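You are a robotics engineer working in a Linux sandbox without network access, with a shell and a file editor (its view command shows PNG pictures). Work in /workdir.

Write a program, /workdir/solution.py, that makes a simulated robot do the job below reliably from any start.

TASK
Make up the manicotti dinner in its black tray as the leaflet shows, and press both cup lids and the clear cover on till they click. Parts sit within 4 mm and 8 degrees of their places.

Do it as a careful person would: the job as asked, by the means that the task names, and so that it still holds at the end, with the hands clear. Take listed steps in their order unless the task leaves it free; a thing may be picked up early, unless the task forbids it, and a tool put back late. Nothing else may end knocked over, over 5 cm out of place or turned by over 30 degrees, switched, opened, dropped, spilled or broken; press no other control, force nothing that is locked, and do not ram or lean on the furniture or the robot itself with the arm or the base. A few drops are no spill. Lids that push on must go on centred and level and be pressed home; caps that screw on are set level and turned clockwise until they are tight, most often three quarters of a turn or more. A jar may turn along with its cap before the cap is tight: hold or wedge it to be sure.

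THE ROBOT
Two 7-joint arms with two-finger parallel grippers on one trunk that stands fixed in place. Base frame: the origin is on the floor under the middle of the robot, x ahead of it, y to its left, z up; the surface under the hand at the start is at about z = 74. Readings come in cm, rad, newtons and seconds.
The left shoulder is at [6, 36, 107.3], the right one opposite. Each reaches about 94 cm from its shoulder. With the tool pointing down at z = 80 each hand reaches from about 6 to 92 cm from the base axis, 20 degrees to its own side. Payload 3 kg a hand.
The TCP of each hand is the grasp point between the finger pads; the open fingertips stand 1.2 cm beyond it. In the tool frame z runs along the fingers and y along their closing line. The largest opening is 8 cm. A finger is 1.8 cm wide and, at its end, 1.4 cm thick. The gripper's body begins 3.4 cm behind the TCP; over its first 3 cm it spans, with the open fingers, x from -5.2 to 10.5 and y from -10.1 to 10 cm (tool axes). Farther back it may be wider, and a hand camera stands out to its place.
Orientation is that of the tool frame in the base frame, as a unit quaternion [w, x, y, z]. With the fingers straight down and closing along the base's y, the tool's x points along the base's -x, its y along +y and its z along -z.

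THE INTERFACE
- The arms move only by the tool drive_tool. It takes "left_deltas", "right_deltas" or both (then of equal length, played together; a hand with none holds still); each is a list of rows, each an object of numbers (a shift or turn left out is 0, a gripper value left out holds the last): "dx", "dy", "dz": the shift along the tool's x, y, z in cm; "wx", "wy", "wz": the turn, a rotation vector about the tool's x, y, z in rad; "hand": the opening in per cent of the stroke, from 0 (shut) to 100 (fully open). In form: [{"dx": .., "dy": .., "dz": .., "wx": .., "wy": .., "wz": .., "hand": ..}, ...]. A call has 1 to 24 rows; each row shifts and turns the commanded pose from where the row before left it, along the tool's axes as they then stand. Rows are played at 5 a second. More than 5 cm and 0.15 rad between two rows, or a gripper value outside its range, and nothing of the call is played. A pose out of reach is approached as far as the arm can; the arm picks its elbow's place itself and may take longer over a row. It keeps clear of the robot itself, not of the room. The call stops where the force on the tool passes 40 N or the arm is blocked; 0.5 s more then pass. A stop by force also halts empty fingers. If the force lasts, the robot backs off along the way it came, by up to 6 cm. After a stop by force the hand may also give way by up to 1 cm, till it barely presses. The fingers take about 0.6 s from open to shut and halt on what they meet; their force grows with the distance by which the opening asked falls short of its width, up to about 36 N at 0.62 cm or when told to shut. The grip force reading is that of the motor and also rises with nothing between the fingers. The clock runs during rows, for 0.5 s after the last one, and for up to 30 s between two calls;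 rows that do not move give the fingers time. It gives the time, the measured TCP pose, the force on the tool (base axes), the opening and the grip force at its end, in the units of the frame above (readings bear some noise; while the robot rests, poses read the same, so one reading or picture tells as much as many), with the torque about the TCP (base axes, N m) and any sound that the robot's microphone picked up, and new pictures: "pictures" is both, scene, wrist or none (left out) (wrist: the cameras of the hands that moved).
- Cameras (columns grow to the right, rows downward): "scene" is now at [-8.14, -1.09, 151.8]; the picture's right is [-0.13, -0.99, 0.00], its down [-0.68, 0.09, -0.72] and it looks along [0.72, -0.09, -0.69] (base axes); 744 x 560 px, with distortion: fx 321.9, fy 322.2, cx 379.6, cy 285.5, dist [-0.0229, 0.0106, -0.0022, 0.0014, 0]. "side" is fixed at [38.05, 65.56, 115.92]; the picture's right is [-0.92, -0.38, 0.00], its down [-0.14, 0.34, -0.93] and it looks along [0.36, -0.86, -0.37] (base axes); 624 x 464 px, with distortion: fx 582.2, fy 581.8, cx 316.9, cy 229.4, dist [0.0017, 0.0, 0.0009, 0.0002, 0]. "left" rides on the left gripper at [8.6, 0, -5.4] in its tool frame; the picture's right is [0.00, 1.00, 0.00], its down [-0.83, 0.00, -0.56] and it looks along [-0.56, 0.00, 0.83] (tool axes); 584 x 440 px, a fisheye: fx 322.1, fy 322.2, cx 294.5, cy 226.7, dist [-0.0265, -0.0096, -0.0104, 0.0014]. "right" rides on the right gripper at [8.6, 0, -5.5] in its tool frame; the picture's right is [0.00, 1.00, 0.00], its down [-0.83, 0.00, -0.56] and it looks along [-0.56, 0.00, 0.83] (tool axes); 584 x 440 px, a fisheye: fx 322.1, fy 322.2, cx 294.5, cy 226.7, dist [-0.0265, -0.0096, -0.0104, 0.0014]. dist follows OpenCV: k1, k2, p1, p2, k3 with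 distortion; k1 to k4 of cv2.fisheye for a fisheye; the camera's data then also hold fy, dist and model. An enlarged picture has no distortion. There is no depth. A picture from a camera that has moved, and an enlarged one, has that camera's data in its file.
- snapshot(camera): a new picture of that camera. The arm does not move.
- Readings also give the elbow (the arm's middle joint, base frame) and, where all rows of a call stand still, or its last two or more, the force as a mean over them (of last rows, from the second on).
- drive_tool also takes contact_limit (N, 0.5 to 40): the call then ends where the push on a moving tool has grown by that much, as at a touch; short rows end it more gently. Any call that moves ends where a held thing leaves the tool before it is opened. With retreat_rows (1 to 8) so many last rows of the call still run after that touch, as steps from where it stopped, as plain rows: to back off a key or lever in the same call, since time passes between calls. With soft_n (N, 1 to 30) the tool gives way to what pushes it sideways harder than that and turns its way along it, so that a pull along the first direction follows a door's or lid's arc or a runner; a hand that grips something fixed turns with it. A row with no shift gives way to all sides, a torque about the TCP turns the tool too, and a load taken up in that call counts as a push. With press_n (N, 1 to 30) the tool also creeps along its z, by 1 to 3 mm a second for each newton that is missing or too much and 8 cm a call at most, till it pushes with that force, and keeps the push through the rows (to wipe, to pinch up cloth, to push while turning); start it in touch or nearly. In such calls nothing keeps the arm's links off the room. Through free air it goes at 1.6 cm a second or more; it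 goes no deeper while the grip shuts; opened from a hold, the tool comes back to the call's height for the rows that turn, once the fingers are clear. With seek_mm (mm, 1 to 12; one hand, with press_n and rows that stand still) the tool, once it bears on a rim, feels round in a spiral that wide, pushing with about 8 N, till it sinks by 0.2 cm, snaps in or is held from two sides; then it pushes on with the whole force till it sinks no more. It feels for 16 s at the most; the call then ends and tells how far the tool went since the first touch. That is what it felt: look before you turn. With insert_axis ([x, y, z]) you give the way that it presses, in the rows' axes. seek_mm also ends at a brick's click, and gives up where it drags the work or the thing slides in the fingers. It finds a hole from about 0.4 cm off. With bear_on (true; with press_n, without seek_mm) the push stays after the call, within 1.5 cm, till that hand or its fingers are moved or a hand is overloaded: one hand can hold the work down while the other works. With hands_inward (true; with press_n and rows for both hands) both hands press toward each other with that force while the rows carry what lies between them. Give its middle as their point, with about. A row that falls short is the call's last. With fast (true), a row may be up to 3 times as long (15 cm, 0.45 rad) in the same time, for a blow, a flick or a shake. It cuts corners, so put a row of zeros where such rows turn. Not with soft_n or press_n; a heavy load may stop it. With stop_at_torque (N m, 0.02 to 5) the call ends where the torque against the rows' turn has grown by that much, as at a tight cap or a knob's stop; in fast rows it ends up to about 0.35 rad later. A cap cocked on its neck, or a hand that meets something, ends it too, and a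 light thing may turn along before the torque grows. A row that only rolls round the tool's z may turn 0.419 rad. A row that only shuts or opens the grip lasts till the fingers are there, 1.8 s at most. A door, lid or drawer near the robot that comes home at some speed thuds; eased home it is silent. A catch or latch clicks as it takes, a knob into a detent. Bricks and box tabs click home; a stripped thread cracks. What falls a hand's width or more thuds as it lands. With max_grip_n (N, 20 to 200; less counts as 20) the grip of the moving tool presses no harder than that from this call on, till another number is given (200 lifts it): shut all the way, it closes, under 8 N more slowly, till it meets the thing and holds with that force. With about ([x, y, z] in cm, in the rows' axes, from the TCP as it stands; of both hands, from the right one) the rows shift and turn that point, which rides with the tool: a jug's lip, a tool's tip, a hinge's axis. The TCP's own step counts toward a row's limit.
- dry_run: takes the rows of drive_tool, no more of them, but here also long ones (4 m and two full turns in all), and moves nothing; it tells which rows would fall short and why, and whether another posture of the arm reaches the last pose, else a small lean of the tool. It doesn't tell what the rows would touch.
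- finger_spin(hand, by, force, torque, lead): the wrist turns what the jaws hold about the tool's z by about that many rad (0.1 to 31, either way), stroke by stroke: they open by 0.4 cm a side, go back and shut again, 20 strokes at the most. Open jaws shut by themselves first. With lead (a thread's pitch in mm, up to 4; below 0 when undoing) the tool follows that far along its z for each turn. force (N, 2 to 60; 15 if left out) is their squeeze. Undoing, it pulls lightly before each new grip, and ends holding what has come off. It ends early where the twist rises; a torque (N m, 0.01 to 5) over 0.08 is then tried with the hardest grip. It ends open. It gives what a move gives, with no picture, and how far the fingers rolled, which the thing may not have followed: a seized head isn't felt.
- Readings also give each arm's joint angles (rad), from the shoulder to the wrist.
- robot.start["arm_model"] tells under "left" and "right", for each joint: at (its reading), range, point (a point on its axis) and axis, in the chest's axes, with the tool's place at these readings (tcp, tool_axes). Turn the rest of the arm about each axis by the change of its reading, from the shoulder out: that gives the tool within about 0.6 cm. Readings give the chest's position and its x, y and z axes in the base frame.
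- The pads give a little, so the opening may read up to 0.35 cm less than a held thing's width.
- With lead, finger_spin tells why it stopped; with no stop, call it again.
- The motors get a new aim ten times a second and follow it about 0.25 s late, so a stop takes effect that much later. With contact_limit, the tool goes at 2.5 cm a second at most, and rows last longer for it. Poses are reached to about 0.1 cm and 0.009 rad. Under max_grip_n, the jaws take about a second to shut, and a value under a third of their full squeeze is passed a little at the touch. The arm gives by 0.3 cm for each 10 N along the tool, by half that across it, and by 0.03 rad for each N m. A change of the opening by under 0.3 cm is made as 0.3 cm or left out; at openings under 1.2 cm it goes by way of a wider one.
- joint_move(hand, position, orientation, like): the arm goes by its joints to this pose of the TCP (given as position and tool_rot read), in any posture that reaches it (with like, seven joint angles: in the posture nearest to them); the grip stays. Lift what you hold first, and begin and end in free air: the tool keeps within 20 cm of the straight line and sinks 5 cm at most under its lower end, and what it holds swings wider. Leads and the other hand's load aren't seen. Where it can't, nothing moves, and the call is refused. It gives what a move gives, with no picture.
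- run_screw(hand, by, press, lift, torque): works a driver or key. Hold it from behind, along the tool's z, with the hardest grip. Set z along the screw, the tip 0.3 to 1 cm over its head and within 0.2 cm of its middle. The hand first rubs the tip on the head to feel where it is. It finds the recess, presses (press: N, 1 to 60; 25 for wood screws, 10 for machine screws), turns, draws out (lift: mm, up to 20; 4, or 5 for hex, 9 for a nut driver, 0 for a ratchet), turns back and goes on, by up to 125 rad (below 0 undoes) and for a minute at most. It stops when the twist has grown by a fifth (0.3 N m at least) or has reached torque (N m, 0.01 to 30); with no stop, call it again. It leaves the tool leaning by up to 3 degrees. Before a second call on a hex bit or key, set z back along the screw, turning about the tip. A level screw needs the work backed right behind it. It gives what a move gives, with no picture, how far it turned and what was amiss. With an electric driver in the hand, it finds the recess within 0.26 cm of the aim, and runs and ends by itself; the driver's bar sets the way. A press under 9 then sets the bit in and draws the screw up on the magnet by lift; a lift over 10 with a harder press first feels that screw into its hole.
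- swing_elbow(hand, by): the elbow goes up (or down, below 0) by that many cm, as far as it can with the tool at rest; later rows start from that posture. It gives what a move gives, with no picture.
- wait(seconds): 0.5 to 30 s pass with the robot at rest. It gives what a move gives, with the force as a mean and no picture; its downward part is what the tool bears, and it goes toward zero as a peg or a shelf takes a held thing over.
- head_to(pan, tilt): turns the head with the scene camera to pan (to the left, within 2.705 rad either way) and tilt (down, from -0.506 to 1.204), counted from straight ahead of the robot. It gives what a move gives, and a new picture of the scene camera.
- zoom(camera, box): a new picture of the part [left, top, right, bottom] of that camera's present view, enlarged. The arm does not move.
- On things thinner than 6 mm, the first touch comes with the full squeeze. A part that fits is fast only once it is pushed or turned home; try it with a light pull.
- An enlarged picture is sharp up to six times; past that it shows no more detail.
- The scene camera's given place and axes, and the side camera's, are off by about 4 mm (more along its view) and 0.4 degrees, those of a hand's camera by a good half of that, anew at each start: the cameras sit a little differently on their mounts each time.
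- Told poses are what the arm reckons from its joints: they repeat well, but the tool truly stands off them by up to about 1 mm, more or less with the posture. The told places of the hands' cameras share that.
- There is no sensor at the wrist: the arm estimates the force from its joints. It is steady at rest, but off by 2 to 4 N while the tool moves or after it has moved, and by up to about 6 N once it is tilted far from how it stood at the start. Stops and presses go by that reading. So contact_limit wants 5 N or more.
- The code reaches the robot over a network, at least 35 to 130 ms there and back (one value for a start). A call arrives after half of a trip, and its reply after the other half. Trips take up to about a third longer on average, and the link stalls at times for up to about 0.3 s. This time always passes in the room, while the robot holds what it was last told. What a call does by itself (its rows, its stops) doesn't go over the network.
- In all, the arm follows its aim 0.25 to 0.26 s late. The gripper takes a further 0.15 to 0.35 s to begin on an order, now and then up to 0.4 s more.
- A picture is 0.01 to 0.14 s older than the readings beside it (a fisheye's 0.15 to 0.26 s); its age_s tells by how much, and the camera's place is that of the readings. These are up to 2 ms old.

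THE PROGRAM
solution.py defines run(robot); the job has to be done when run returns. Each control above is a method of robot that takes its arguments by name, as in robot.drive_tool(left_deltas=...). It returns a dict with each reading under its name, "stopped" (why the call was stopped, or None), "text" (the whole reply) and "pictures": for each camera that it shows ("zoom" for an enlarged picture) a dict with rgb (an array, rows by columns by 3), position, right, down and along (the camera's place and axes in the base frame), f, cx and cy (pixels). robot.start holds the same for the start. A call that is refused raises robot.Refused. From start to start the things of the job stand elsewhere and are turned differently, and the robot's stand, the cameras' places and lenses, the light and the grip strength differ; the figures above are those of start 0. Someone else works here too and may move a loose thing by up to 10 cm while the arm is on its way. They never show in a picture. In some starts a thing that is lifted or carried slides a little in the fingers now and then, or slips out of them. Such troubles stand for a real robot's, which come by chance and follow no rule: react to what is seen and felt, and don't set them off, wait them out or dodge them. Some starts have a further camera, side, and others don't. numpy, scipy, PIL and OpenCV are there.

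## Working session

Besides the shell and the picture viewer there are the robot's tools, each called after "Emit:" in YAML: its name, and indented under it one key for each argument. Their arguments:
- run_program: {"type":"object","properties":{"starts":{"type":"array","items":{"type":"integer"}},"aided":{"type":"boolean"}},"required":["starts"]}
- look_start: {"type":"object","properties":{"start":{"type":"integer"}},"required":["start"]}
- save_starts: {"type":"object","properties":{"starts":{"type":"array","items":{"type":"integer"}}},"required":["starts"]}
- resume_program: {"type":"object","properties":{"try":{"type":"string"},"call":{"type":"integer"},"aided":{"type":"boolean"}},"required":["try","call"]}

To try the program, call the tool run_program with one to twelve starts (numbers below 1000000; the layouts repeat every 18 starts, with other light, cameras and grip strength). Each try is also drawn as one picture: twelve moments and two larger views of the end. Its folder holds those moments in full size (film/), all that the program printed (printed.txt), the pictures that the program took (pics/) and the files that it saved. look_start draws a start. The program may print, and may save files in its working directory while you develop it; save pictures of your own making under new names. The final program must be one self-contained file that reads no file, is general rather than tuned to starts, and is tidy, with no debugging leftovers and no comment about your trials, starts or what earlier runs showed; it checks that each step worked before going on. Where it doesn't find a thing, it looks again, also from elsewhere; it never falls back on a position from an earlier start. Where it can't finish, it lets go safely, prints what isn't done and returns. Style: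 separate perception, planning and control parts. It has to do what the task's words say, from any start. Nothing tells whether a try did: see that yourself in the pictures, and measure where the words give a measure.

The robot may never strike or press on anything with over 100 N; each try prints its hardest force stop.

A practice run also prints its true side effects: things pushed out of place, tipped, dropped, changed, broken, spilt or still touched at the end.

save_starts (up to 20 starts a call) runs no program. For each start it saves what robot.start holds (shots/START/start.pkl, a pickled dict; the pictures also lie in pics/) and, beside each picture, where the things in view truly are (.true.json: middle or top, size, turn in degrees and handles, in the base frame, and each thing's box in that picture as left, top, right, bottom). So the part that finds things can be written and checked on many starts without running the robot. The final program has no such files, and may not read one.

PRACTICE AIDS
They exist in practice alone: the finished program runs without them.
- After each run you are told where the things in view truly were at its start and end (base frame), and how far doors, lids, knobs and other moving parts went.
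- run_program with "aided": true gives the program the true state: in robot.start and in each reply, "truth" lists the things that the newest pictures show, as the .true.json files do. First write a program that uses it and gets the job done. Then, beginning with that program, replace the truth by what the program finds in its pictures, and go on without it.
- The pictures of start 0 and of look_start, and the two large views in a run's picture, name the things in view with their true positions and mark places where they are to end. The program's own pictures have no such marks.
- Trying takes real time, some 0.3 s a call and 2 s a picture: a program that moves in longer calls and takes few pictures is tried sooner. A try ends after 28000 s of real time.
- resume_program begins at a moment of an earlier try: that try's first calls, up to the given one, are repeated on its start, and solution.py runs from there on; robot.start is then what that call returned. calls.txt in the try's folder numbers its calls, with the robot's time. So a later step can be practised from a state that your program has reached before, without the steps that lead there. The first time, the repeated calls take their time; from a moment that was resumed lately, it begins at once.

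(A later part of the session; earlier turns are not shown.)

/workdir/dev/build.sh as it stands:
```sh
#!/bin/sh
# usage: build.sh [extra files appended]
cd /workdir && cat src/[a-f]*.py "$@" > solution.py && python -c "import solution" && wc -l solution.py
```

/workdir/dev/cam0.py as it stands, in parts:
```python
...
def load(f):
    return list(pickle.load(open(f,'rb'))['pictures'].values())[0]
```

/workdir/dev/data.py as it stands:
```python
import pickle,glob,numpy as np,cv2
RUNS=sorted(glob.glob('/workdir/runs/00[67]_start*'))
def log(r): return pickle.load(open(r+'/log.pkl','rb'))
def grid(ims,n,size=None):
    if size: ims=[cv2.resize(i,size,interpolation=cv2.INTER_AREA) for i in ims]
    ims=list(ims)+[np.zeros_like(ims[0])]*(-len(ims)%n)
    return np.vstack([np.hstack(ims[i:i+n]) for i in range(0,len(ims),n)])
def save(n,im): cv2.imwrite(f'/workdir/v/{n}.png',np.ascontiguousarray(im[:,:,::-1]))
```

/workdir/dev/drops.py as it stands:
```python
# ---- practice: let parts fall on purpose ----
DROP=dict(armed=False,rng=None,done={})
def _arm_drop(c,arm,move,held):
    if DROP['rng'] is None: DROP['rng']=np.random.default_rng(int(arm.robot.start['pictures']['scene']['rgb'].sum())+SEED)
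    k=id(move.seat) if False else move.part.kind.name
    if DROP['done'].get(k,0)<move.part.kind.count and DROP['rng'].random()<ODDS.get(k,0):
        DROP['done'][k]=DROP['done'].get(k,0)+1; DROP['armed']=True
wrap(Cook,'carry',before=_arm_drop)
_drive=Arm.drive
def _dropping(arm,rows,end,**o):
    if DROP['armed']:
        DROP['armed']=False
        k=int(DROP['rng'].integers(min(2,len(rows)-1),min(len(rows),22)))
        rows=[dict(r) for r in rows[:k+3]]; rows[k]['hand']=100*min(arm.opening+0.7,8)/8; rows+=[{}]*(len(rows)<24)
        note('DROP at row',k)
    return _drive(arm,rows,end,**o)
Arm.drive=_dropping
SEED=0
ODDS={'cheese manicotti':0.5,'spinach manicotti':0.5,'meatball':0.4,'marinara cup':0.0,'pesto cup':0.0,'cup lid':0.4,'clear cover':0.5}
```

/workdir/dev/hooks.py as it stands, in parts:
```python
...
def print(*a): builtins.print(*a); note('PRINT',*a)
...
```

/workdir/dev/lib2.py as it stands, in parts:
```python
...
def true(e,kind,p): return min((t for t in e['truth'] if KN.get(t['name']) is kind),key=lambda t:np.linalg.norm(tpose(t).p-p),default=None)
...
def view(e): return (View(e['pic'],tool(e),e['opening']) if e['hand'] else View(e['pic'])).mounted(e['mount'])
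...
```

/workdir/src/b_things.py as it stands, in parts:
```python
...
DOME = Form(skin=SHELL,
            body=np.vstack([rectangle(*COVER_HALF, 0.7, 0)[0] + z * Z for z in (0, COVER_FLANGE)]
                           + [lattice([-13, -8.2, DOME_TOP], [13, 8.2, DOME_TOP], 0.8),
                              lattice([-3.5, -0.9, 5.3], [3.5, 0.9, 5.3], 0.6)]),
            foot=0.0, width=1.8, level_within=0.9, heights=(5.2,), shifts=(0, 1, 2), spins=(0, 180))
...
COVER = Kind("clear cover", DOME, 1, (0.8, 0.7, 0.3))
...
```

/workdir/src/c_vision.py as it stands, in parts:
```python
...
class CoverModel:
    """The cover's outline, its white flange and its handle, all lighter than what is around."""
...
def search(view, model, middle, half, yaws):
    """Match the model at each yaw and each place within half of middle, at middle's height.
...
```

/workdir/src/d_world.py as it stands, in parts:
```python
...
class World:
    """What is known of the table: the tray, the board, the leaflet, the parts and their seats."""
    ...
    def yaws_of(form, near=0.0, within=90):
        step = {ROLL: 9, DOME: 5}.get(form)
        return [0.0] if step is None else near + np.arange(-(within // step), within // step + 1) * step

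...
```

View /workdir/v/l19.png

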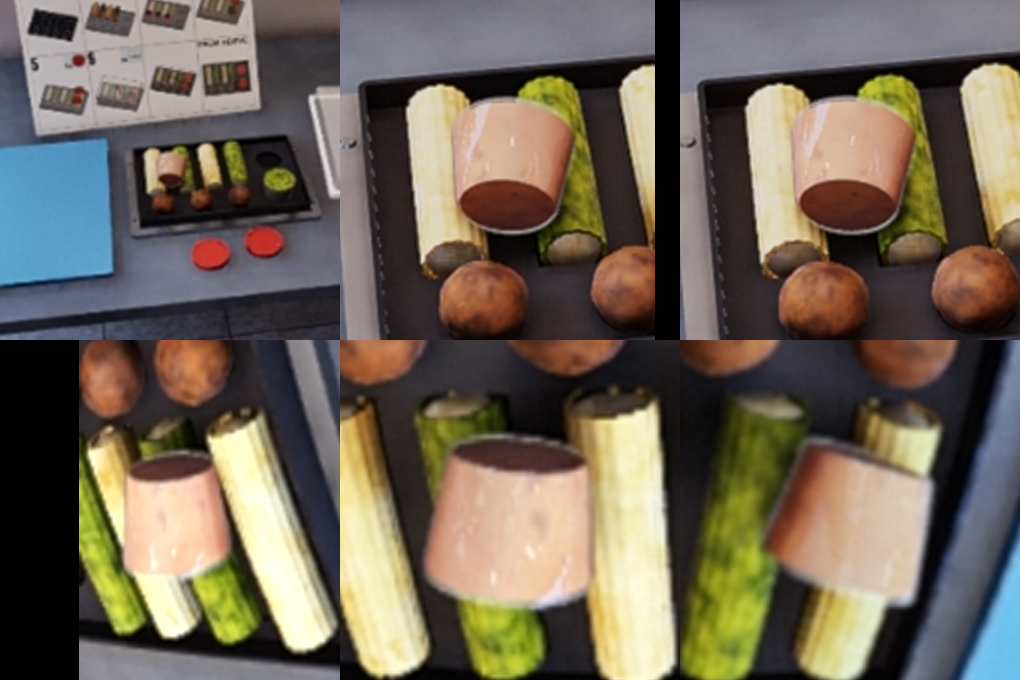

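```bash
cd /workdir && for r in runs/00[89]* runs/011* runs/016*; do awk -v r=$(basename $r) '/MOVE/{m=$0} /left the tool/{split(m,a,"|"); sub(/.*MOVE /,"",a[1]); sub(/ cost.*/,"",a[1]); sub(/ yaw.*/,"",a[2]); match($0,/\[[-0-9., ]+\] \[/); p=substr($0,RSTART,RLENGTH-2); match($0,/row [0-9]+/); print r, a[1], "from", a[2], "at", p, substr($0,RSTART,RLENGTH), (index($0,"max_grip")?"GRIP":"")}' $r/out.txt; done; sed -i "s/^ODDS=.*/ODDS={'cheese manicotti':0.5,'spinach manicotti':0.5,'meatball':0.4,'marinara cup':0.0,'pesto cup':0.0,'cup lid':0.5,'clear cover':0.6}/" dev/drops.py; dev/build.sh dev/hooks.py dev/drops.py
```

```text
009_start16 cheese manicotti right -> slot 3 from  [80.16 -3.65 76.68] at [80.18, -6.01, 79.75] row 5 
009_start17 cheese manicotti left -> slot 1 from  [78.67 27.45 77.45] at [78.16, 19.49, 82.6] row 10 
009_start17 clear cover right -> tray's rim from  [ 77.82 -45.97  79.21] at [77.84, -43.26, 86.09] row 7 
009_start22 spinach manicotti left -> slot 1 from  [76.8  16.89 77.42] at [76.92, 9.5, 80.45] row 9 
009_start22 cheese manicotti left -> slot 1 from  [76.52 21.74 77.44] at [76.58, 5.07, 80.54] row 15 
011_start16 marinara cup left -> board from  [66.19 27.07 78.81] at [65.63, 21.06, 80.21] row 6 
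011_start25 pesto cup right -> front cup pocket from  [60.89 14.76 78.78] at [60.92, 14.78, 78.82] row 3 GRIP
011_start27 spinach manicotti right -> slot 2 from  [80.22 -3.66 76.61] at [80.24, -8.3, 78.75] row 8 
011_start27 cheese manicotti left -> slot 1 from  [80.53 20.61 77.44] at [80.32, 19.19, 80.59] row 5 
011_start33 spinach manicotti left -> slot 1 from  [83.45 18.   77.43] at [78.93, 3.63, 81.84] row 14 
016_start18 marinara cup right -> back cup pocket from  [60.58 20.55 78.83] at [60.6, 20.55, 78.88] row 5 GRIP
016_start19 pesto cup right -> front cup pocket from  [64.17 10.44 78.78] at [64.14, 10.46, 78.81] row 2 GRIP
016_start25 pesto cup right -> front cup pocket from  [60.88 14.75 78.78] at [60.86, 14.82, 79.89] row 1 
016_start33 pesto cup right -> front cup pocket from  [68.32 11.99 78.83] at [68.42, 11.93, 78.8] row 3 GRIP
1698 solution.py
```

Emit:
run_program:
  starts: [34,35,36,37,38,39]
  aided: true

```text
start 34: the program ran to its end; ended at 857 s after 539 calls; force stops 0; side effects: none; picture: runs/020_start34/film.png
truly, at the start (base frame, cm): frozen cheese manicotti middle [86.0, 27.2, 76.6], turned -96.0 degrees; frozen spinach manicotti middle [84.5, 16.9, 76.6], turned -103.0 degrees; frozen cheese manicotti middle [85.2, 22.0, 76.6], turned -97.0 degrees; frozen spinach manicotti middle [83.7, 11.8, 76.6], turned -101.0 degrees; frozen meatball middle [74.7, 27.9, 76.9], turned -99.0 degrees; frozen meatball middle [74.3, 21.1, 76.9], turned -49.0 degrees; frozen meatball middle [72.7, 14.4, 76.9], turned 1.0 degrees; marinara portion cup middle [66.2, 27.1, 77.0], turned -99.0 degrees; pesto portion cup middle [64.8, 17.7, 77.0], turned -99.0 degrees; portion cup lid middle [60.4, -14.0, 74.5], turned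 -76.0 degrees; portion cup lid middle [60.3, -23.2, 74.5], turned -124.0 degrees; dome cover middle [76.4, -42.8, 76.6], turned 4.0 degrees; prep board middle [77.1, 20.6, 74.6], turned -99.0 degrees; dinner tray middle [77.6, -14.0, 75.3], turned -90.0 degrees
truly, at the end (base frame, cm): frozen cheese manicotti middle [80.3, -3.6, 75.8], turned -90.0 degrees; frozen spinach manicotti middle [80.3, -8.3, 75.8], turned -90.0 degrees; frozen cheese manicotti middle [80.3, -12.9, 75.8], turned -90.0 degrees; frozen spinach manicotti middle [80.4, -17.4, 75.8], turned -90.0 degrees; frozen meatball middle [72.3, -4.4, 76.2], turned 26.0 degrees; frozen meatball middle [72.3, -16.6, 76.1], turned -160.0 degrees; frozen meatball middle [72.3, -10.5, 76.1], turned -12.0 degrees; marinara portion cup middle [81.7, -23.3, 76.2], turned -106.0 degrees; pesto portion cup middle [73.5, -23.3, 76.2], turned -100.0 degrees; portion cup lid middle [73.5, -23.3, 77.9], turned -62.0 degrees; portion cup lid middle [81.7, -23.3, 77.9], turned -124.0 degrees; dome cover middle [77.7, -13.9, 78.6], turned -90.0 degrees
cheese manicotti for the slot 1: the part slipped out of the fingers; looking again
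meatball for the round pocket 3: the part slipped out of the fingers; looking again
meatball for the round pocket 3: the part slipped out of the fingers; looking again
meatball for the round pocket 1: the part slipped out of the fingers; looking again
cup lid for the top of the marinara cup: the part slipped out of the fingers; looking again
cup lid for the top of the marinara cup: no hand can take it; looking again
cup lid for the top of the pesto cup: the part slipped out of the fingers; looking again
clear cover for the tray's rim: the part slipped out of the fingers; looking again
The dinner is made up; lids and cover clicked home.

start 35: the program ran to its end; ended at 1129 s after 715 calls; force stops 0; side effects: none; picture: runs/020_start35/film.png
truly, at the start (base frame, cm): frozen cheese manicotti middle [82.0, 28.7, 76.6], turned -69.0 degrees; frozen spinach manicotti middle [85.2, 18.8, 76.6], turned -76.0 degrees; frozen cheese manicotti middle [83.6, 23.8, 76.6], turned -70.0 degrees; frozen spinach manicotti middle [86.9, 13.9, 76.6], turned -74.0 degrees; frozen meatball middle [71.6, 24.2, 76.9], turned -72.0 degrees; frozen meatball middle [74.3, 18.0, 76.9], turned -22.0 degrees; frozen meatball middle [75.8, 11.3, 76.9], turned 28.0 degrees; marinara portion cup middle [64.3, 19.7, 77.0], turned -72.0 degrees; pesto portion cup middle [67.3, 10.6, 77.0], turned -72.0 degrees; portion cup lid middle [61.9, -17.6, 74.5], turned -125.0 degrees; portion cup lid middle [60.7, -28.5, 74.5], turned -106.0 degrees; dome cover middle [77.8, -46.0, 76.6], turned -1.0 degrees; prep board middle [77.0, 18.9, 74.6], turned -72.0 degrees; dinner tray middle [77.6, -14.0, 75.3], turned -90.0 degrees
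truly, at the end (base frame, cm): frozen cheese manicotti middle [80.3, -12.9, 75.8], turned -90.0 degrees; frozen spinach manicotti middle [80.3, -8.4, 75.8], turned -90.0 degrees; frozen cheese manicotti middle [80.3, -3.7, 75.8], turned -91.0 degrees; frozen spinach manicotti middle [80.4, -17.5, 75.8], turned -90.0 degrees; frozen meatball middle [72.3, -4.4, 76.1], turned -100.0 degrees; frozen meatball middle [72.3, -10.5, 76.1], turned 50.0 degrees; frozen meatball middle [72.3, -16.7, 76.1], turned 27.0 degrees; marinara portion cup middle [81.8, -23.4, 76.2], turned -88.0 degrees; pesto portion cup middle [73.6, -23.3, 76.2], turned -57.0 degrees; portion cup lid middle [73.6, -23.3, 77.9], turned -125.0 degrees; portion cup lid middle [81.8, -23.4, 77.9], turned -76.0 degrees; dome cover middle [77.7, -35.9, 78.8], turned -29.0 degrees
spinach manicotti for the slot 4: the part slipped out of the fingers; looking again
spinach manicotti for the slot 2: the part slipped out of the fingers; looking again
meatball for the round pocket 2: the part slipped out of the fingers; looking again
meatball for the round pocket 2: the part slipped out of the fingers; looking again
cup lid for the top of the marinara cup: the part slipped out of the fingers; looking again
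cup lid for the top of the marinara cup: the part slipped out of the fingers; looking again
clear cover for the tray's rim: the part slipped out of the fingers; looking again
clear cover for the tray's rim: none is in sight; looking again
clear cover for the tray's rim: none is in sight; looking again
clear cover for the tray's rim: none is in sight; looking again
clear cover for the tray's rim: none is in sight; looking again
clear cover for the tray's rim: none is in sight; looking again
clear cover for the tray's rim: none is in sight; looking again
clear cover for the tray's rim: none is in sight; looking again
clear cover for the tray's rim: none is in sight; looking again
clear cover for the tray's rim: none is in sight; looking again
clear cover for the tray's rim: none is in sight; looking again
clear cover for the tray's rim: none is in sight; looking again
clear cover for the tray's rim: none is in sight; looking again
clear cover for the tray's rim: none is in sight; looking again
Giving up: no clear cover could be set in the tray's rim.
Not done: clear cover (tray's rim)

start 36: the program ran to its end; ended at 1137 s after 710 calls; force stops 0; side effects: none; picture: runs/020_start36/film.png
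truly, at the start (base frame, cm): frozen cheese manicotti middle [80.3, 22.9, 76.6], turned -89.0 degrees; frozen spinach manicotti middle [79.9, 12.5, 76.6], turned -96.0 degrees; frozen cheese manicotti middle [80.1, 17.7, 76.6], turned -90.0 degrees; frozen spinach manicotti middle [79.7, 7.3, 76.6], turned -94.0 degrees; frozen meatball middle [69.0, 22.3, 76.9], turned -92.0 degrees; frozen meatball middle [69.3, 15.5, 76.9], turned -42.0 degrees; frozen meatball middle [68.5, 8.7, 76.9], turned 8.0 degrees; marinara portion cup middle [60.6, 20.6, 77.0], turned -92.0 degrees; pesto portion cup middle [60.2, 11.0, 77.0], turned -92.0 degrees; portion cup lid middle [62.2, -15.4, 74.5], turned -86.0 degrees; portion cup lid middle [63.3, -24.5, 74.5], turned -93.0 degrees; dome cover middle [71.5, -44.1, 76.6], turned 6.0 degrees; dinner tray middle [77.6, -14.0, 75.3], turned -90.0 degrees; prep board middle [72.2, 15.4, 74.6], turned -92.0 degrees
truly, at the end (base frame, cm): frozen cheese manicotti middle [80.2, -3.7, 75.8], turned -90.0 degrees; frozen spinach manicotti middle [80.3, -8.4, 75.8], turned -89.0 degrees; frozen cheese manicotti middle [80.2, -13.0, 75.8], turned -90.0 degrees; frozen spinach manicotti middle [80.2, -17.5, 75.8], turned -90.0 degrees; frozen meatball middle [72.3, -4.5, 76.1], turned -107.0 degrees; frozen meatball middle [72.3, -10.6, 76.1], turned -57.0 degrees; frozen meatball middle [72.3, -16.7, 76.1], turned 23.0 degrees; marinara portion cup middle [81.9, -23.4, 76.2], turned -93.0 degrees; pesto portion cup middle [73.7, -23.4, 76.2], turned -77.0 degrees; portion cup lid middle [73.7, -23.4, 77.9], turned -86.0 degrees; portion cup lid middle [81.9, -23.4, 77.9], turned -85.0 degrees; dome cover middle [73.1, -34.0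, 78.8], turned -29.0 degrees
spinach manicotti for the slot 4: the part slipped out of the fingers; looking again
spinach manicotti for the slot 4: the part slipped out of the fingers; looking again
cheese manicotti for the slot 3: it isn't where it was; looking again
cheese manicotti for the slot 3: the part slipped out of the fingers; looking again
cheese manicotti for the slot 1: the part slipped out of the fingers; looking again
cup lid for the top of the marinara cup: the part slipped out of the fingers; looking again
clear cover for the tray's rim: the part slipped out of the fingers; looking again
clear cover for the tray's rim: none is in sight; looking again
clear cover for the tray's rim: none is in sight; looking again
clear cover for the tray's rim: none is in sight; looking again
clear cover for the tray's rim: none is in sight; looking again
clear cover for the tray's rim: none is in sight; looking again
clear cover for the tray's rim: none is in sight; looking again
clear cover for the tray's rim: none is in sight; looking again
clear cover for the tray's rim: none is in sight; looking again
clear cover for the tray's rim: none is in sight; looking again
clear cover for the tray's rim: none is in sight; looking again
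clear cover for the tray's rim: none is in sight; looking again
clear cover for the tray's rim: none is in sight; looking again
clear cover for the tray's rim: none is in sight; looking again
Giving up: no clear cover could be set in the tray's rim.
Not done: clear cover (tray's rim)

start 37: the program ran to its end; ended at 323 s after 208 calls; force stops 0; side effects: none; picture: runs/020_start37/film.png
truly, at the start (base frame, cm): frozen cheese manicotti middle [83.8, 22.9, 76.6], turned -87.0 degrees; frozen spinach manicotti middle [83.7, 12.5, 76.6], turned -94.0 degrees; frozen cheese manicotti middle [83.8, 17.7, 76.6], turned -88.0 degrees; frozen spinach manicotti middle [83.7, 7.3, 76.6], turned -92.0 degrees; frozen meatball middle [72.5, 22.0, 76.9], turned -90.0 degrees; frozen meatball middle [73.0, 15.2, 76.9], turned -40.0 degrees; frozen meatball middle [72.4, 8.4, 76.9], turned 10.0 degrees; marinara portion cup middle [64.2, 20.0, 77.0], turned -90.0 degrees; pesto portion cup middle [64.1, 10.4, 77.0], turned -90.0 degrees; portion cup lid middle [62.0, -10.5, 74.5], turned -107.0 degrees; portion cup lid middle [63.3, -18.9, 74.5], turned -83.0 degrees; dome cover middle [85.0, -42.8, 76.6], turned -7.0 degrees; dinner tray middle [77.6, -14.0, 75.3], turned -90.0 degrees; prep board middle [75.9, 15.2, 74.6], turned -90.0 degrees
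truly, at the end (base frame, cm): frozen cheese manicotti middle [83.8, 22.9, 76.6], turned -87.0 degrees; frozen spinach manicotti middle [82.0, 2.5, 75.4], turned -90.0 degrees; frozen cheese manicotti middle [80.2, -12.9, 75.8], turned -90.0 degrees; frozen spinach manicotti middle [80.1, -17.6, 75.8], turned -90.0 degrees; frozen meatball middle [72.5, 22.0, 76.9], turned -90.0 degrees; frozen meatball middle [73.0, 15.2, 76.9], turned -40.0 degrees; frozen meatball middle [72.4, 8.4, 76.9], turned 10.0 degrees; marinara portion cup middle [64.2, 20.0, 77.0], turned -90.0 degrees; pesto portion cup middle [64.1, 10.4, 77.0], turned -90.0 degrees; portion cup lid middle [62.0, -10.5, 74.5], turned -107.0 degrees; portion cup lid middle [63.3, -18.9, 74.5], turned -83.0 degrees; dome cover middle [85.0, -42.8, 76.6], turned -7.0 degrees
spinach manicotti for the slot 4: the part slipped out of the fingers; looking again
spinach manicotti for the slot 2: the part slipped out of the fingers; looking again
spinach manicotti for the slot 2: it is out of reach; looking again
spinach manicotti for the slot 2: it is out of reach; looking again
spinach manicotti for the slot 2: it is out of reach; looking again
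spinach manicotti for the slot 2: it is out of reach; looking again
spinach manicotti for the slot 2: it is out of reach; looking again
spinach manicotti for the slot 2: it is out of reach; looking again
spinach manicotti for the slot 2: it is out of reach; looking again
spinach manicotti for the slot 2: it is out of reach; looking again
spinach manicotti for the slot 2: it is out of reach; looking again
spinach manicotti for the slot 2: it is out of reach; looking again
spinach manicotti for the slot 2: it is out of reach; looking again
spinach manicotti for the slot 2: it is out of reach; looking again
spinach manicotti for the slot 2: it is out of reach; looking again
Giving up: no spinach manicotti could be set in the slot 2.
Not done: spinach manicotti (slot 2), cheese manicotti (slot 1), meatball (round pocket 3), meatball (round pocket 2), meatball (round pocket 1), pesto cup (front cup pocket), marinara cup (back cup pocket), cup lid (top of the marinara cup), cup lid (top of the pesto cup), clear cover (tray's rim)

start 38: the program ran to its end; ended at 818 s after 510 calls; force stops 1, the hardest at 40 N; side effects: none; picture: runs/020_start38/film.png
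truly, at the start (base frame, cm): frozen cheese manicotti middle [82.8, 28.9, 76.6], turned -85.0 degrees; frozen spinach manicotti middle [83.1, 18.6, 76.6], turned -92.0 degrees; frozen cheese manicotti middle [82.9, 23.7, 76.6], turned -86.0 degrees; frozen spinach manicotti middle [83.2, 13.4, 76.6], turned -90.0 degrees; frozen meatball middle [71.5, 27.6, 76.9], turned -88.0 degrees; frozen meatball middle [72.3, 20.8, 76.9], turned -38.0 degrees; frozen meatball middle [71.9, 14.0, 76.9], turned 12.0 degrees; marinara portion cup middle [63.3, 25.4, 77.0], turned -88.0 degrees; pesto portion cup middle [63.6, 15.8, 77.0], turned -88.0 degrees; portion cup lid middle [62.3, -11.5, 74.5], turned -101.0 degrees; portion cup lid middle [61.8, -28.0, 74.5], turned -75.0 degrees; dome cover middle [74.0, -48.4, 76.6], turned 4.0 degrees; prep board middle [75.2, 20.9, 74.6], turned -88.0 degrees; dinner tray middle [77.6, -14.0, 75.3], turned -90.0 degrees
truly, at the end (base frame, cm): frozen cheese manicotti middle [80.2, -3.6, 75.8], turned -90.0 degrees; frozen spinach manicotti middle [80.2, -8.4, 75.8], turned 90.0 degrees; frozen cheese manicotti middle [80.1, -13.0, 75.8], turned -90.0 degrees; frozen spinach manicotti middle [80.2, -17.4, 75.8], turned -90.0 degrees; frozen meatball middle [72.3, -4.4, 76.1], turned -104.0 degrees; frozen meatball middle [72.3, -10.5, 76.1], turned -60.0 degrees; frozen meatball middle [72.3, -16.6, 76.1], turned -4.0 degrees; marinara portion cup middle [81.8, -23.3, 76.2], turned -119.0 degrees; pesto portion cup middle [73.6, -23.3, 76.2], turned -73.0 degrees; portion cup lid middle [73.6, -23.3, 77.9], turned -90.0 degrees; portion cup lid middle [81.8, -23.3, 77.9], turned -76.0 degrees; dome cover middle [77.7,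 -13.9, 78.6], turned -90.0 degrees
spinach manicotti for the slot 4: the part slipped out of the fingers; looking again
cheese manicotti for the slot 3: the part slipped out of the fingers; looking again
spinach manicotti for the slot 2: it isn't where it was; looking again
cheese manicotti for the slot 1: the part slipped out of the fingers; looking again
meatball for the round pocket 2: the part slipped out of the fingers; looking again
cup lid for the top of the pesto cup: the part slipped out of the fingers; looking again
clear cover for the tray's rim: the part slipped out of the fingers; looking again
clear cover for the tray's rim: the part slipped out of the fingers; looking again
The dinner is made up; lids and cover clicked home.

start 39: the program ran to its end; ended at 1165 s after 691 calls; force stops 0; side effects: none; picture: runs/020_start39/film.png
truly, at the start (base frame, cm): frozen cheese manicotti middle [83.4, 22.2, 76.6], turned -99.0 degrees; frozen spinach manicotti middle [81.3, 12.0, 76.6], turned -106.0 degrees; frozen cheese manicotti middle [82.4, 17.1, 76.6], turned -100.0 degrees; frozen spinach manicotti middle [80.3, 6.9, 76.6], turned -104.0 degrees; frozen meatball middle [72.2, 23.5, 76.9], turned -102.0 degrees; frozen meatball middle [71.4, 16.7, 76.9], turned -52.0 degrees; frozen meatball middle [69.4, 10.1, 76.9], turned -2.0 degrees; marinara portion cup middle [63.6, 23.2, 77.0], turned -102.0 degrees; pesto portion cup middle [61.7, 13.8, 77.0], turned -102.0 degrees; portion cup lid middle [60.6, -10.1, 74.5], turned -86.0 degrees; portion cup lid middle [61.9, -24.0, 74.5], turned -78.0 degrees; dome cover middle [71.1, -43.7, 76.6], turned -8.0 degrees; prep board middle [74.2, 16.1, 74.6], turned -102.0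 degrees; dinner tray middle [77.6, -14.0, 75.3], turned -90.0 degrees
truly, at the end (base frame, cm): frozen cheese manicotti middle [80.2, -3.7, 75.8], turned -90.0 degrees; frozen spinach manicotti middle [80.3, -8.3, 75.8], turned -90.0 degrees; frozen cheese manicotti middle [80.2, -12.8, 75.8], turned 90.0 degrees; frozen spinach manicotti middle [80.2, -17.5, 75.8], turned -90.0 degrees; frozen meatball middle [72.3, -4.5, 76.1], turned -116.0 degrees; frozen meatball middle [72.3, -10.6, 76.1], turned -67.0 degrees; frozen meatball middle [72.3, -16.7, 76.1], turned 13.0 degrees; marinara portion cup middle [81.9, -23.4, 76.2], turned -116.0 degrees; pesto portion cup middle [73.7, -23.5, 76.2], turned -87.0 degrees; portion cup lid middle [73.7, -23.5, 77.9], turned -86.0 degrees; portion cup lid middle [81.9, -23.4, 77.9], turned -78.0 degrees; dome cover middle [74.6, -28.4, 78.8], turned -54.0 degrees
spinach manicotti for the slot 4: the part slipped out of the fingers; looking again
cheese manicotti for the slot 3: the part slipped out of the fingers; looking again
cheese manicotti for the slot 3: the part slipped out of the fingers; looking again
cheese manicotti for the slot 3: the part slipped out of the fingers; looking again
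cheese manicotti for the slot 3: the part slipped out of the fingers; looking again
meatball for the round pocket 2: the part slipped out of the fingers; looking again
clear cover for the tray's rim: it isn't where it was; looking again
clear cover for the tray's rim: the part slipped out of the fingers; looking again
clear cover for the tray's rim: none is in sight; looking again
clear cover for the tray's rim: none is in sight; looking again
clear cover for the tray's rim: none is in sight; looking again
clear cover for the tray's rim: none is in sight; looking again
clear cover for the tray's rim: none is in sight; looking again
clear cover for the tray's rim: none is in sight; looking again
clear cover for the tray's rim: none is in sight; looking again
clear cover for the tray's rim: none is in sight; looking again
clear cover for the tray's rim: none is in sight; looking again
clear cover for the tray's rim: none is in sight; looking again
clear cover for the tray's rim: none is in sight; looking again
clear cover for the tray's rim: none is in sight; looking again
Giving up: no clear cover could be set in the tray's rim.
Not done: clear cover (tray's rim)
```

```bash
cd /workdir && grep -n -E "MOVE|DROP|PRINT|DRAG|stopped in row.*(left the|passed|40)|BIG|gripped" runs/020_start39/out.txt | cut -c1-230 | sed -n 1,50p; echo; grep -n -B12 -A6 "40 N\|passed" runs/020_start38/out.txt | cut -c1-250 | head -50; python - <<'EOF'
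import pickle,glob
s=pickle.load(open(sorted(glob.glob('/workdir/shots/*/start.pkl'))[0],'rb'))
for side in ('left','right'):
    m=s['arm_model'][side]
    print(side,type(m), m.keys() if isinstance(m,dict) else len(m))
    print([ (j['range']) for j in m['joints']] if 'joints' in m else m)
EOF
```

```text
20:[36 61s] MOVE spinach manicotti left -> board cost 5.3 | [80.38  6.85 77.4 ] yaw -14 pitch 8 room 1.08 reach 2.8 | [78.    7.43 77.42] yaw -12 pitch 8 room 1.13 reach 5.2
22:[40 68s]   gripped 2.61 39.9 [-0.05  0.01  0.09]
23:[40 68s] DROP at row 3
24:[41 71s] PRINT spinach manicotti for the slot 4: the part slipped out of the fingers; looking again
39:[54 95s] MOVE spinach manicotti right -> slot 4 cost 1.8 | [74.87  7.94 77.47] yaw -11 pitch 15 room 1.49 reach 1.7 | [ 76.92 -17.55  76.68] yaw -0 pitch 15 room 2.00 reach 11.0
41:[58 102s]   gripped 2.61 39.4 [ 0.02 -0.07 -0.04]
53:[78 133s] MOVE cheese manicotti left -> board cost 5.8 | [82.43 17.08 77.38] yaw -10 pitch 4 room 1.02 reach 2.7 | [78.    7.42 77.38] yaw -12 pitch 4 room 1.16 reach 4.0
55:[82 140s]   gripped 2.64 39.6 [0.05 0.   0.04]
56:[82 140s] DROP at row 5
57:[83 143s] PRINT cheese manicotti for the slot 3: the part slipped out of the fingers; looking again
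71:[96 163s] MOVE cheese manicotti left -> board cost 7.7 | [81.8  17.97 77.4 ] yaw -14 pitch 4 room 0.24 reach 3.5 | [77.99  7.42 77.38] yaw -12 pitch 4 room 1.10 reach 4.0
73:[100 171s]   gripped 2.64 40.1 [ 0.02  0.1  -0.05]
83:[118 199s] MOVE cheese manicotti right -> slot 3 cost 2.5 | [74.89  8.01 77.48] yaw -11 pitch 15 room 1.33 reach 1.7 | [ 77.02 -12.92  76.68] yaw -0 pitch 15 room 0.55 reach 9.5
85:[122 208s]   gripped 2.61 39.5 [-0.   -0.05  0.04]
86:[122 208s] DROP at row 2
87:[123 209s] PRINT cheese manicotti for the slot 3: the part slipped out of the fingers; looking again
101:[136 233s] MOVE cheese manicotti right -> slot 3 cost 2.4 | [74.87  7.87 77.48] yaw -11 pitch 15 room 1.43 reach 1.8 | [ 77.02 -12.92  76.68] yaw -0 pitch 15 room 0.55 reach 9.5
103:[140 242s]   gripped 2.61 39.9 [ 0.03 -0.03  0.06]
104:[141 243s]    drive_tool {} [75.2, 4.77, 80.54] [-0.5, -1.2, 1.1] stopped in row 6 (right hand): the held thing left the tool; the commanded pose is now the []
105:[141 243s] PRINT cheese manicotti for the slot 3: the part slipped out of the fingers; looking again
119:[154 266s] MOVE cheese manicotti right -> slot 3 cost 2.2 | [74.83  7.55 77.48] yaw -9 pitch 15 room 1.78 reach 2.1 | [ 77.72 -12.92  76.68] yaw -0 pitch 15 room 0.55 reach 8.9
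121:[158 274s]   gripped 2.61 40.4 [0.08 0.01 0.01]
122:[159 275s]    drive_tool {} [75.13, 5.55, 80.51] [-0.6, -1.3, 1.2] stopped in row 5 (right hand): the held thing left the tool; the commanded pose is now the []
123:[159 275s] PRINT cheese manicotti for the slot 3: the part slipped out of the fingers; looking again
137:[172 298s] MOVE cheese manicotti right -> slot 3 cost 2.1 | [74.52  7.57 77.45] yaw -9 pitch 12 room 1.80 reach 1.8 | [ 77.72 -12.92  76.66] yaw -0 pitch 12 room 0.55 reach 8.1
139:[176 305s]   gripped 2.61 40.2 [ 0.03 -0.04 -0.12]
149:[194 334s] MOVE spinach manicotti left -> board cost 5.8 | [81.41 11.95 77.35] yaw -16 pitch 4 room 2.00 reach 2.3 | [78.01  7.39 77.38] yaw -12 pitch 4 room 2.00 reach 3.9
151:[198 341s]   gripped 2.64 39.6 [-0.06 -0.08  0.04]
161:[216 368s] MOVE spinach manicotti right -> slot 2 cost 2.5 | [74.87  7.94 77.44] yaw -12 pitch 15 room 2.00 reach 1.7 | [77.06 -8.31 76.69] yaw -0 pitch 15 room 0.54 reach 7.9
163:[220 376s]   gripped 2.61 40.2 [-0.05 -0.   -0.04]
174:[240 406s] MOVE cheese manicotti left -> slot 1 cost 2.4 | [80.33 22.72 77.45] yaw -9 pitch 12 room 2.00 reach 8.3 | [77.03 -3.83 76.64] yaw -0 pitch 12 room 0.43 reach 1.9
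176:[244 413s]   gripped 2.61 39.9 [-0.03  0.01  0.09]
185:[262 445s] MOVE meatball right -> round pocket 3 cost 0.2 | [69.38 10.08 77.34] yaw 0 pitch 0 room 1.71 reach 1.8 | [ 72.26 -16.72  76.53] yaw 15 pitch 0 room 2.00 reach 10.9
187:[266 453s]   gripped 3.54 39.6 [-0.07  0.11  0.03]
196:[284 479s] MOVE meatball left -> round pocket 2 cost 0.6 | [71.4  16.64 77.42] yaw -15 pitch 8 room 1.53 reach 14.3 | [ 72.15 -10.58  76.64] yaw -30 pitch 8 room 1.02 reach 1.7
198:[288 486s]   gripped 3.51 40.7 [-0.05 -0.03  0.04]
199:[288 486s] DROP at row 2
200:[289 488s] PRINT meatball for the round pocket 2: the part slipped out of the fingers; looking again
210:[302 510s] MOVE meatball left -> round pocket 2 cost 0.6 | [71.47 14.87 77.43] yaw -15 pitch 8 room 2.00 reach 13.8 | [ 72.15 -10.58  76.64] yaw -30 pitch 8 room 1.02 reach 1.7
212:[306 517s]   gripped 3.51 39.5 [-0.02 -0.06 -0.02]
222:[323 540s] MOVE meatball left -> round pocket 1 cost 0.2 | [72.19 23.45 77.36] yaw -15 pitch 0 room 2.00 reach 12.7 | [72.28 -4.54 76.55] yaw -30 pitch -0 room 0.86 reach 2.3
224:[327 547s]   gripped 3.54 39.9 [0.08 0.02 0.09]
234:[345 576s] MOVE pesto cup right -> front cup pocket cost 0.1 | [61.64 13.72 78.78] yaw 0 pitch -0 room 2.00 reach 5.7 | [ 73.45 -23.45  78.01] yaw 15 pitch -0 room 1.39 reach 11.5
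236:[349 584s]   gripped 4.89 13.4 [-0.11 -0.02  0.02]
246:[367 609s] MOVE marinara cup right -> back cup pocket cost 0.8 | [63.56 23.1  78.94] yaw 30 pitch 15 room 2.00 reach 2.3 | [ 81.65 -23.47  78.15] yaw 15 pitch 15 room 1.35 reach 8.1
248:[371 617s]   gripped 4.86 14.7 [ 0.02 -0.   -0.03]
257:[389 643s] MOVE cup lid right -> top of the marinara cup cost 0.0 | [ 61.81 -24.06  75.39] yaw 15 pitch -0 room 2.00 reach 22.4 | [ 81.62 -23.47  78.87] yaw 15 pitch -0 room 2.00 reach 3.6
259:[393 650s]   gripped 5.7 39.7 [ 0.01  0.06 -0.04]
270:[412 678s] MOVE cup lid right -> top of the pesto cup cost 0.0 | [ 60.5  -10.18  75.38] yaw 15 pitch -0 room 2.00 reach 19.2 | [ 73.51 -23.46  78.85] yaw 15 pitch 0 room 1.92 reach 11.6
272:[416 685s]   gripped 5.64 40.0 [ 0.03 -0.01  0.08]

58-[87 146s]    drive_tool {'contact_limit': 5} [80.07, -17.5, 76.61] [-0.7, -0.5, 1.1] stopped in row 9 (right hand): the force on the tool changed by as much as was asked; the  []
59-[87 146s]   felt [-0.    0.02  0.17] 0.25 [-0.7, -0.5, 1.1]
60-[93 152s]   tray True [0.07 0.01 0.02] 0.03
61-[93 152s]   see check 27 spinach manicotti 3.0 True [ 80.17 -17.41  75.78] -0 moved [-0.05  0.11  0.01] ERR [-0.03 -0.01 -0.02] yaw -0.1 tilt 0.0/1 
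62-[93 152s]   checked True off [-0.05  0.11  0.01] click False
63-[97 161s]   see close_in 28 cheese manicotti 11.0 True [83.05 23.71 76.55] 4 moved [-0.1  -0.04 -0.  ] ERR [ 0.15  0.01 -0.05] yaw -0.1 tilt 0.0/0 
64-[100 164s]   see close_in 29 cheese manicotti 3.0 True [83.04 23.74 76.54] 4 moved [-0.01  0.03 -0.01] ERR [ 0.14  0.04 -0.06] yaw -0.1 tilt 0.0/0 
65-[100 164s] MOVE cheese manicotti left -> slot 1 cost 7.1 | [79.84 23.52 77.44] yaw 4 pitch 12 room 0.72 reach 8.8 | [77.07 -3.71 76.68] yaw -0 pitch 12 room 0.43 reach 1.9
66-[103 170s]   felt [ 0.01 -0.01 -0.06] 0.29 [1.1, -1.5, 1.3]
67-[104 172s]   gripped 2.62 45.2 [ 0.01  0.01 -0.07]
68-[108 179s]   held 30 [-0.05 -0.   -0.04] 0.0 q0.86 ERR [ 0.13 -0.01 -0.04] yaw -0.1 tilt 0.1/0 
69-[108 179s]   tray True [ 0.11 -0.    0.05] 0.16
70:[110 183s]    drive_tool {'contact_limit': 5} [77.05, -3.7, 76.6] [2.0, -1.0, 0.3] stopped in row 9 (left hand): the force on the tool passed its limit at 40 N (the readings []
71-[110 183s]   felt [0.01 0.03 0.19] 0.10 [2.0, -1.0, 0.3]
72-[116 189s]   tray True [0.13 0.1  0.03] 0.17
73-[116 189s]   see check 31 cheese manicotti 3.0 True [80.21 -3.61 75.79] -1 moved [-0.09  0.02  0.02] ERR [ 0.01 -0.01 -0.01] yaw 0.5 tilt 0.0/0 
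74-[116 189s]   checked False off [-0.09  0.02  0.02] click False
75-[120 200s]   see close_in 32 cheese manicotti 11.0 True [80.18 -3.6  75.78] -1 moved [-0.03  0.02 -0.  ] ERR [-0.02  0.   -0.02] yaw 0.2 tilt 0.0/0 
76-[123 202s]   see close_in 33 cheese manicotti 3.0 True [80.09 -3.61 75.8 ] -1 moved [-0.1  -0.01  0.01] ERR [-0.11 -0.01 -0.  ] yaw 0.2 tilt 0.0/0 
left <class 'dict'> dict_keys(['at', 'range', 'point', 'axis', 'slides', 'tcp', 'tool_axes'])
{'at': [0.29967, -0.16092, 0.111, 2.43194, 0.02339, 0.86952, 0.39392], 'range': [[-2.86234, 2.86234], [-1.72788, 1.72788], [-2.86234, 2.86234], [0.10472, 3.03687], [-2.86234, 2.86234], [-0.57596, 3.12414], [-3.64774, 2.07694]], 'point': [[6.0, 36.0, 0.0], [6.0, 36.0, 0.0], [1.16, 37.5, 31.19], [8.62, 34.23, 32.51], [40.55, 20.74, 14.04], [40.55, 20.74, 14.04], [48.68, 17.36, 3.34]], 'axis': [[0.0, 0.0, -1.0], [0.2952, 0.9554, 0.0], [0.1531, -0.0473, -0.9871], [0.3979, 0.9173, 0.0178], [-0.7055, 0.2936, 0.6451], [0.3841, 0.9233, -0.0001], [-0.0001, 0.0002, 1.0]], 'slides': [False, False, False, False, False, False, False], 'tcp': [48.68, 17.36, -6.66], 'tool_axes': [[-1.0, 0.0003, -0.0001], [0.0003, 1.0, -0.0002], [0.0001, -0.0002, -1.0]]}
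right <class 'dict'> dict_keys(['at', 'range', 'point', 'axis', 'slides', 'tcp', 'tool_axes'])
{'at': [0.16127, -0.12392, 0.10001, 2.24659, 0.01414, 1.01857, 0.25307], 'range': [[-2.86234, 2.86234], [-1.72788, 1.72788], [-2.86234, 2.86234], [0.10472, 3.03687], [-2.86234, 2.86234], [-0.57596, 3.12414], [-3.64774, 2.07694]], 'point': [[6.0, -36.0, 0.0], [6.0, -36.0, 0.0], [2.14, -36.63, 31.36], [10.05, -34.51, 32.37], [45.86, -25.13, 19.25], [45.86, -25.13, 19.25], [54.38, -22.93, 8.54]], 'axis': [[0.0, 0.0, 1.0], [-0.1606, 0.987, 0.0], [-0.1221, -0.0199, 0.9923], [-0.2575, 0.9662, -0.0123], [0.8242, 0.213, -0.5247], [-0.2504, 0.9682, -0.0003], [0.0, -0.0003, -1.0]], 'slides': [False, False, False, False, False, False, False], 'tcp': [54.38, -22.93, -1.46], 'tool_axes': [[-1.0, 0.0, 0.0], [0.0, 1.0, -0.0003], [0.0, -0.0003, -1.0]]}
```

```bash
cd /workdir && for s in 35 36 39 38 34; do grep -n -E "MOVE clear|DROP|PRINT clear|loose clear|left the tool" runs/020_start$s/out.txt | tail -n +1 | awk '/MOVE clear/{f=1} f' | head -6 | cut -c1-200; done; cat > /tmp/cv1.py <<'EOF'
exec(open('/workdir/dev/lib2.py').read())
ims=[]
for s in (35,36,39):
    L=pickle.load(open(f'/workdir/runs/020_start{s}/log.pkl','rb'))
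    idx=[i for i,e in enumerate(L) if (t:=true(e,COVER,np.zeros(3))) and t['tilt']>3 and e['tag']=='survey'][:8]
    for i in (idx[3],idx[6],idx[7]):
        e=L[i]; t=true(e,COVER,np.zeros(3)); v=view(e); print(s,i,e['hand'],t['centre'],t['yaw'],t['tilt'],[(round(float(sc),2),p.p,p.yaw) for sc,p in search(v,CoverModel(),np.array([76,-32,74.]),(20,18),World.yaws_of(DOME))[:2]])
        ims.append(v.picture['rgb'])
    del L
save('cv1',grid(ims,3,(480,360)))
EOF
OPENBLAS_NUM_THREADS=1 timeout 300 python /tmp/cv1.py
```

```text
276:[456 690s] MOVE clear cover right -> tray's rim cost 0.3 | [ 77.9  -45.96  79.19] yaw -1 pitch -0 room 2.00 reach 7.7 | [ 77.68 -13.94  81.27] yaw -90 pitch -0 room 2.00 reach 5.5
279:[460 697s] DROP at row 11
280:[461 700s] PRINT clear cover for the tray's rim: the part slipped out of the fingers; looking again
281:[480 728s] PRINT clear cover for the tray's rim: none is in sight; looking again
282:[498 758s] PRINT clear cover for the tray's rim: none is in sight; looking again
283:[516 787s] PRINT clear cover for the tray's rim: none is in sight; looking again
285:[451 696s] MOVE clear cover right -> tray's rim cost 0.4 | [ 71.57 -44.18  79.19] yaw 6 pitch -0 room 2.00 reach 14.2 | [ 77.64 -14.01  81.25] yaw -90 pitch 0 room 2.00 reach 5.6
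288:[455 703s] DROP at row 11
289:[456 706s] PRINT clear cover for the tray's rim: the part slipped out of the fingers; looking again
290:[475 734s] PRINT clear cover for the tray's rim: none is in sight; looking again
291:[493 766s] PRINT clear cover for the tray's rim: none is in sight; looking again
292:[511 796s] PRINT clear cover for the tray's rim: none is in sight; looking again
287:[450 733s] MOVE clear cover right -> tray's rim cost 0.3 | [ 68.36 -48.73  79.21] yaw -11 pitch -0 room 2.00 reach 16.6 | [ 77.54 -14.03  81.26] yaw -90 pitch 0 room 2.00 reach 5.7
290:[454 740s] DROP at row 18
291:[455 746s] PRINT clear cover for the tray's rim: the part slipped out of the fingers; looking again
292:[474 775s] PRINT clear cover for the tray's rim: none is in sight; looking again
293:[492 806s] PRINT clear cover for the tray's rim: none is in sight; looking again
294:[510 837s] PRINT clear cover for the tray's rim: none is in sight; looking again
281:[457 732s] MOVE clear cover right -> tray's rim cost 0.4 | [ 74.01 -48.42  79.2 ] yaw 4 pitch 0 room 2.00 reach 11.2 | [ 77.61 -13.97  81.26] yaw -90 pitch -0 room 2.00 reach 5.6
284:[461 740s] DROP at row 11
285:[462 742s]    drive_tool {} [74.56, -43.6, 86.14] [1.0, 0.5, 1.0] stopped in row 9 (right hand): the held thing left the tool; the commanded pose is now the []
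286:[462 742s] PRINT clear cover for the tray's rim: the part slipped out of the fingers; looking again
287:[468 748s]   loose clear cover [ 74.11 -46.32  74.  ] ERR [-0.09  0.08  0.  ] yaw -0.2 tilt 0.0/0 
290:[474 758s] MOVE clear cover right -> tray's rim cost 0.3 | [ 74.24 -46.36  79.2 ] yaw -2 pitch 0 room 2.00 reach 11.3 | [ 77.61 -13.97  81.26] yaw -90 pitch -0 room 2.00 reach 5.6
297:[502 792s] MOVE clear cover right -> tray's rim cost 0.4 | [ 76.5  -42.78  79.2 ] yaw 4 pitch -0 room 2.00 reach 9.5 | [ 77.68 -14.01  81.3 ] yaw -90 pitch -0 room 2.00 reach 5.6
300:[506 800s] DROP at row 7
301:[507 803s] PRINT clear cover for the tray's rim: the part slipped out of the fingers; looking again
302:[513 810s]   loose clear cover [ 76.33 -39.91  74.  ] ERR [ 0.03 -0.01  0.  ] yaw 0.1 tilt 0.0/0 
305:[519 821s] MOVE clear cover right -> tray's rim cost 0.3 | [ 76.3  -39.91  79.22] yaw -6 pitch 0 room 2.00 reach 9.9 | [ 77.68 -14.01  81.3 ] yaw -90 pitch -0 room 2.00 reach 5.6
35 111 None [77.7, -35.9, 78.8] -29.0 14 [(0.89, array([ 75.7, -15.5,  74. ]), np.float64(5.0)), (0.7, array([ 79.9, -37.1,  74. ]), np.float64(-45.00000000000001))]
35 114 right [77.7, -35.9, 78.8] -29.0 14 [(0.94, array([ 78.7, -35.9,  74. ]), np.float64(-29.999999999999996)), (0.72, array([ 80.8, -37.1,  74. ]), np.float64(-29.999999999999996))]
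35 115 right [77.7, -35.9, 78.8] -29.0 14 [(0.78, array([ 70.3, -19.4,  74. ]), np.float64(0.0)), (0.74, array([ 96.1, -17.3,  74. ]), np.float64(9.999999999999998))]
36 112 None [73.1, -34.0, 78.8] -29.0 14 [(0.8, array([ 75.7, -34.4,  74. ]), np.float64(-29.999999999999996)), (0.78, array([ 75.7, -15.2,  74. ]), np.float64(5.0))]
36 115 right [73.1, -34.0, 78.8] -29.0 14 [(1.01, array([ 73.6, -34.1,  74. ]), np.float64(-29.999999999999996)), (0.93, array([ 75.4, -35. ,  74. ]), np.float64(-29.999999999999996))]
36 116 right [73.1, -34.0, 78.8] -29.0 14 [(0.74, array([ 70. , -19.7,  74. ]), np.float64(0.0)), (0.73, array([ 74.5, -34.1,  74. ]), np.float64(-29.999999999999996))]
39 114 None [74.6, -28.4, 78.8] -54.0 14 [(0.86, array([ 75.7, -15.2,  74. ]), np.float64(0.0)), (0.72, array([ 76.6, -29. ,  74. ]), np.float64(-65.0))]
39 117 right [74.6, -28.4, 78.8] -54.0 14 [(0.75, array([ 75.7, -14.6,  74. ]), np.float64(-89.99999999999999)), (0.72, array([ 75.1, -28.1,  74. ]), np.float64(-55.0))]
39 118 right [74.6, -28.4, 78.8] -54.0 14 [(0.67, array([ 81.1, -14.6,  74. ]), np.float64(-89.99999999999999)), (0.65, array([ 96.1, -17. ,  74. ]), np.float64(9.999999999999998))]
```

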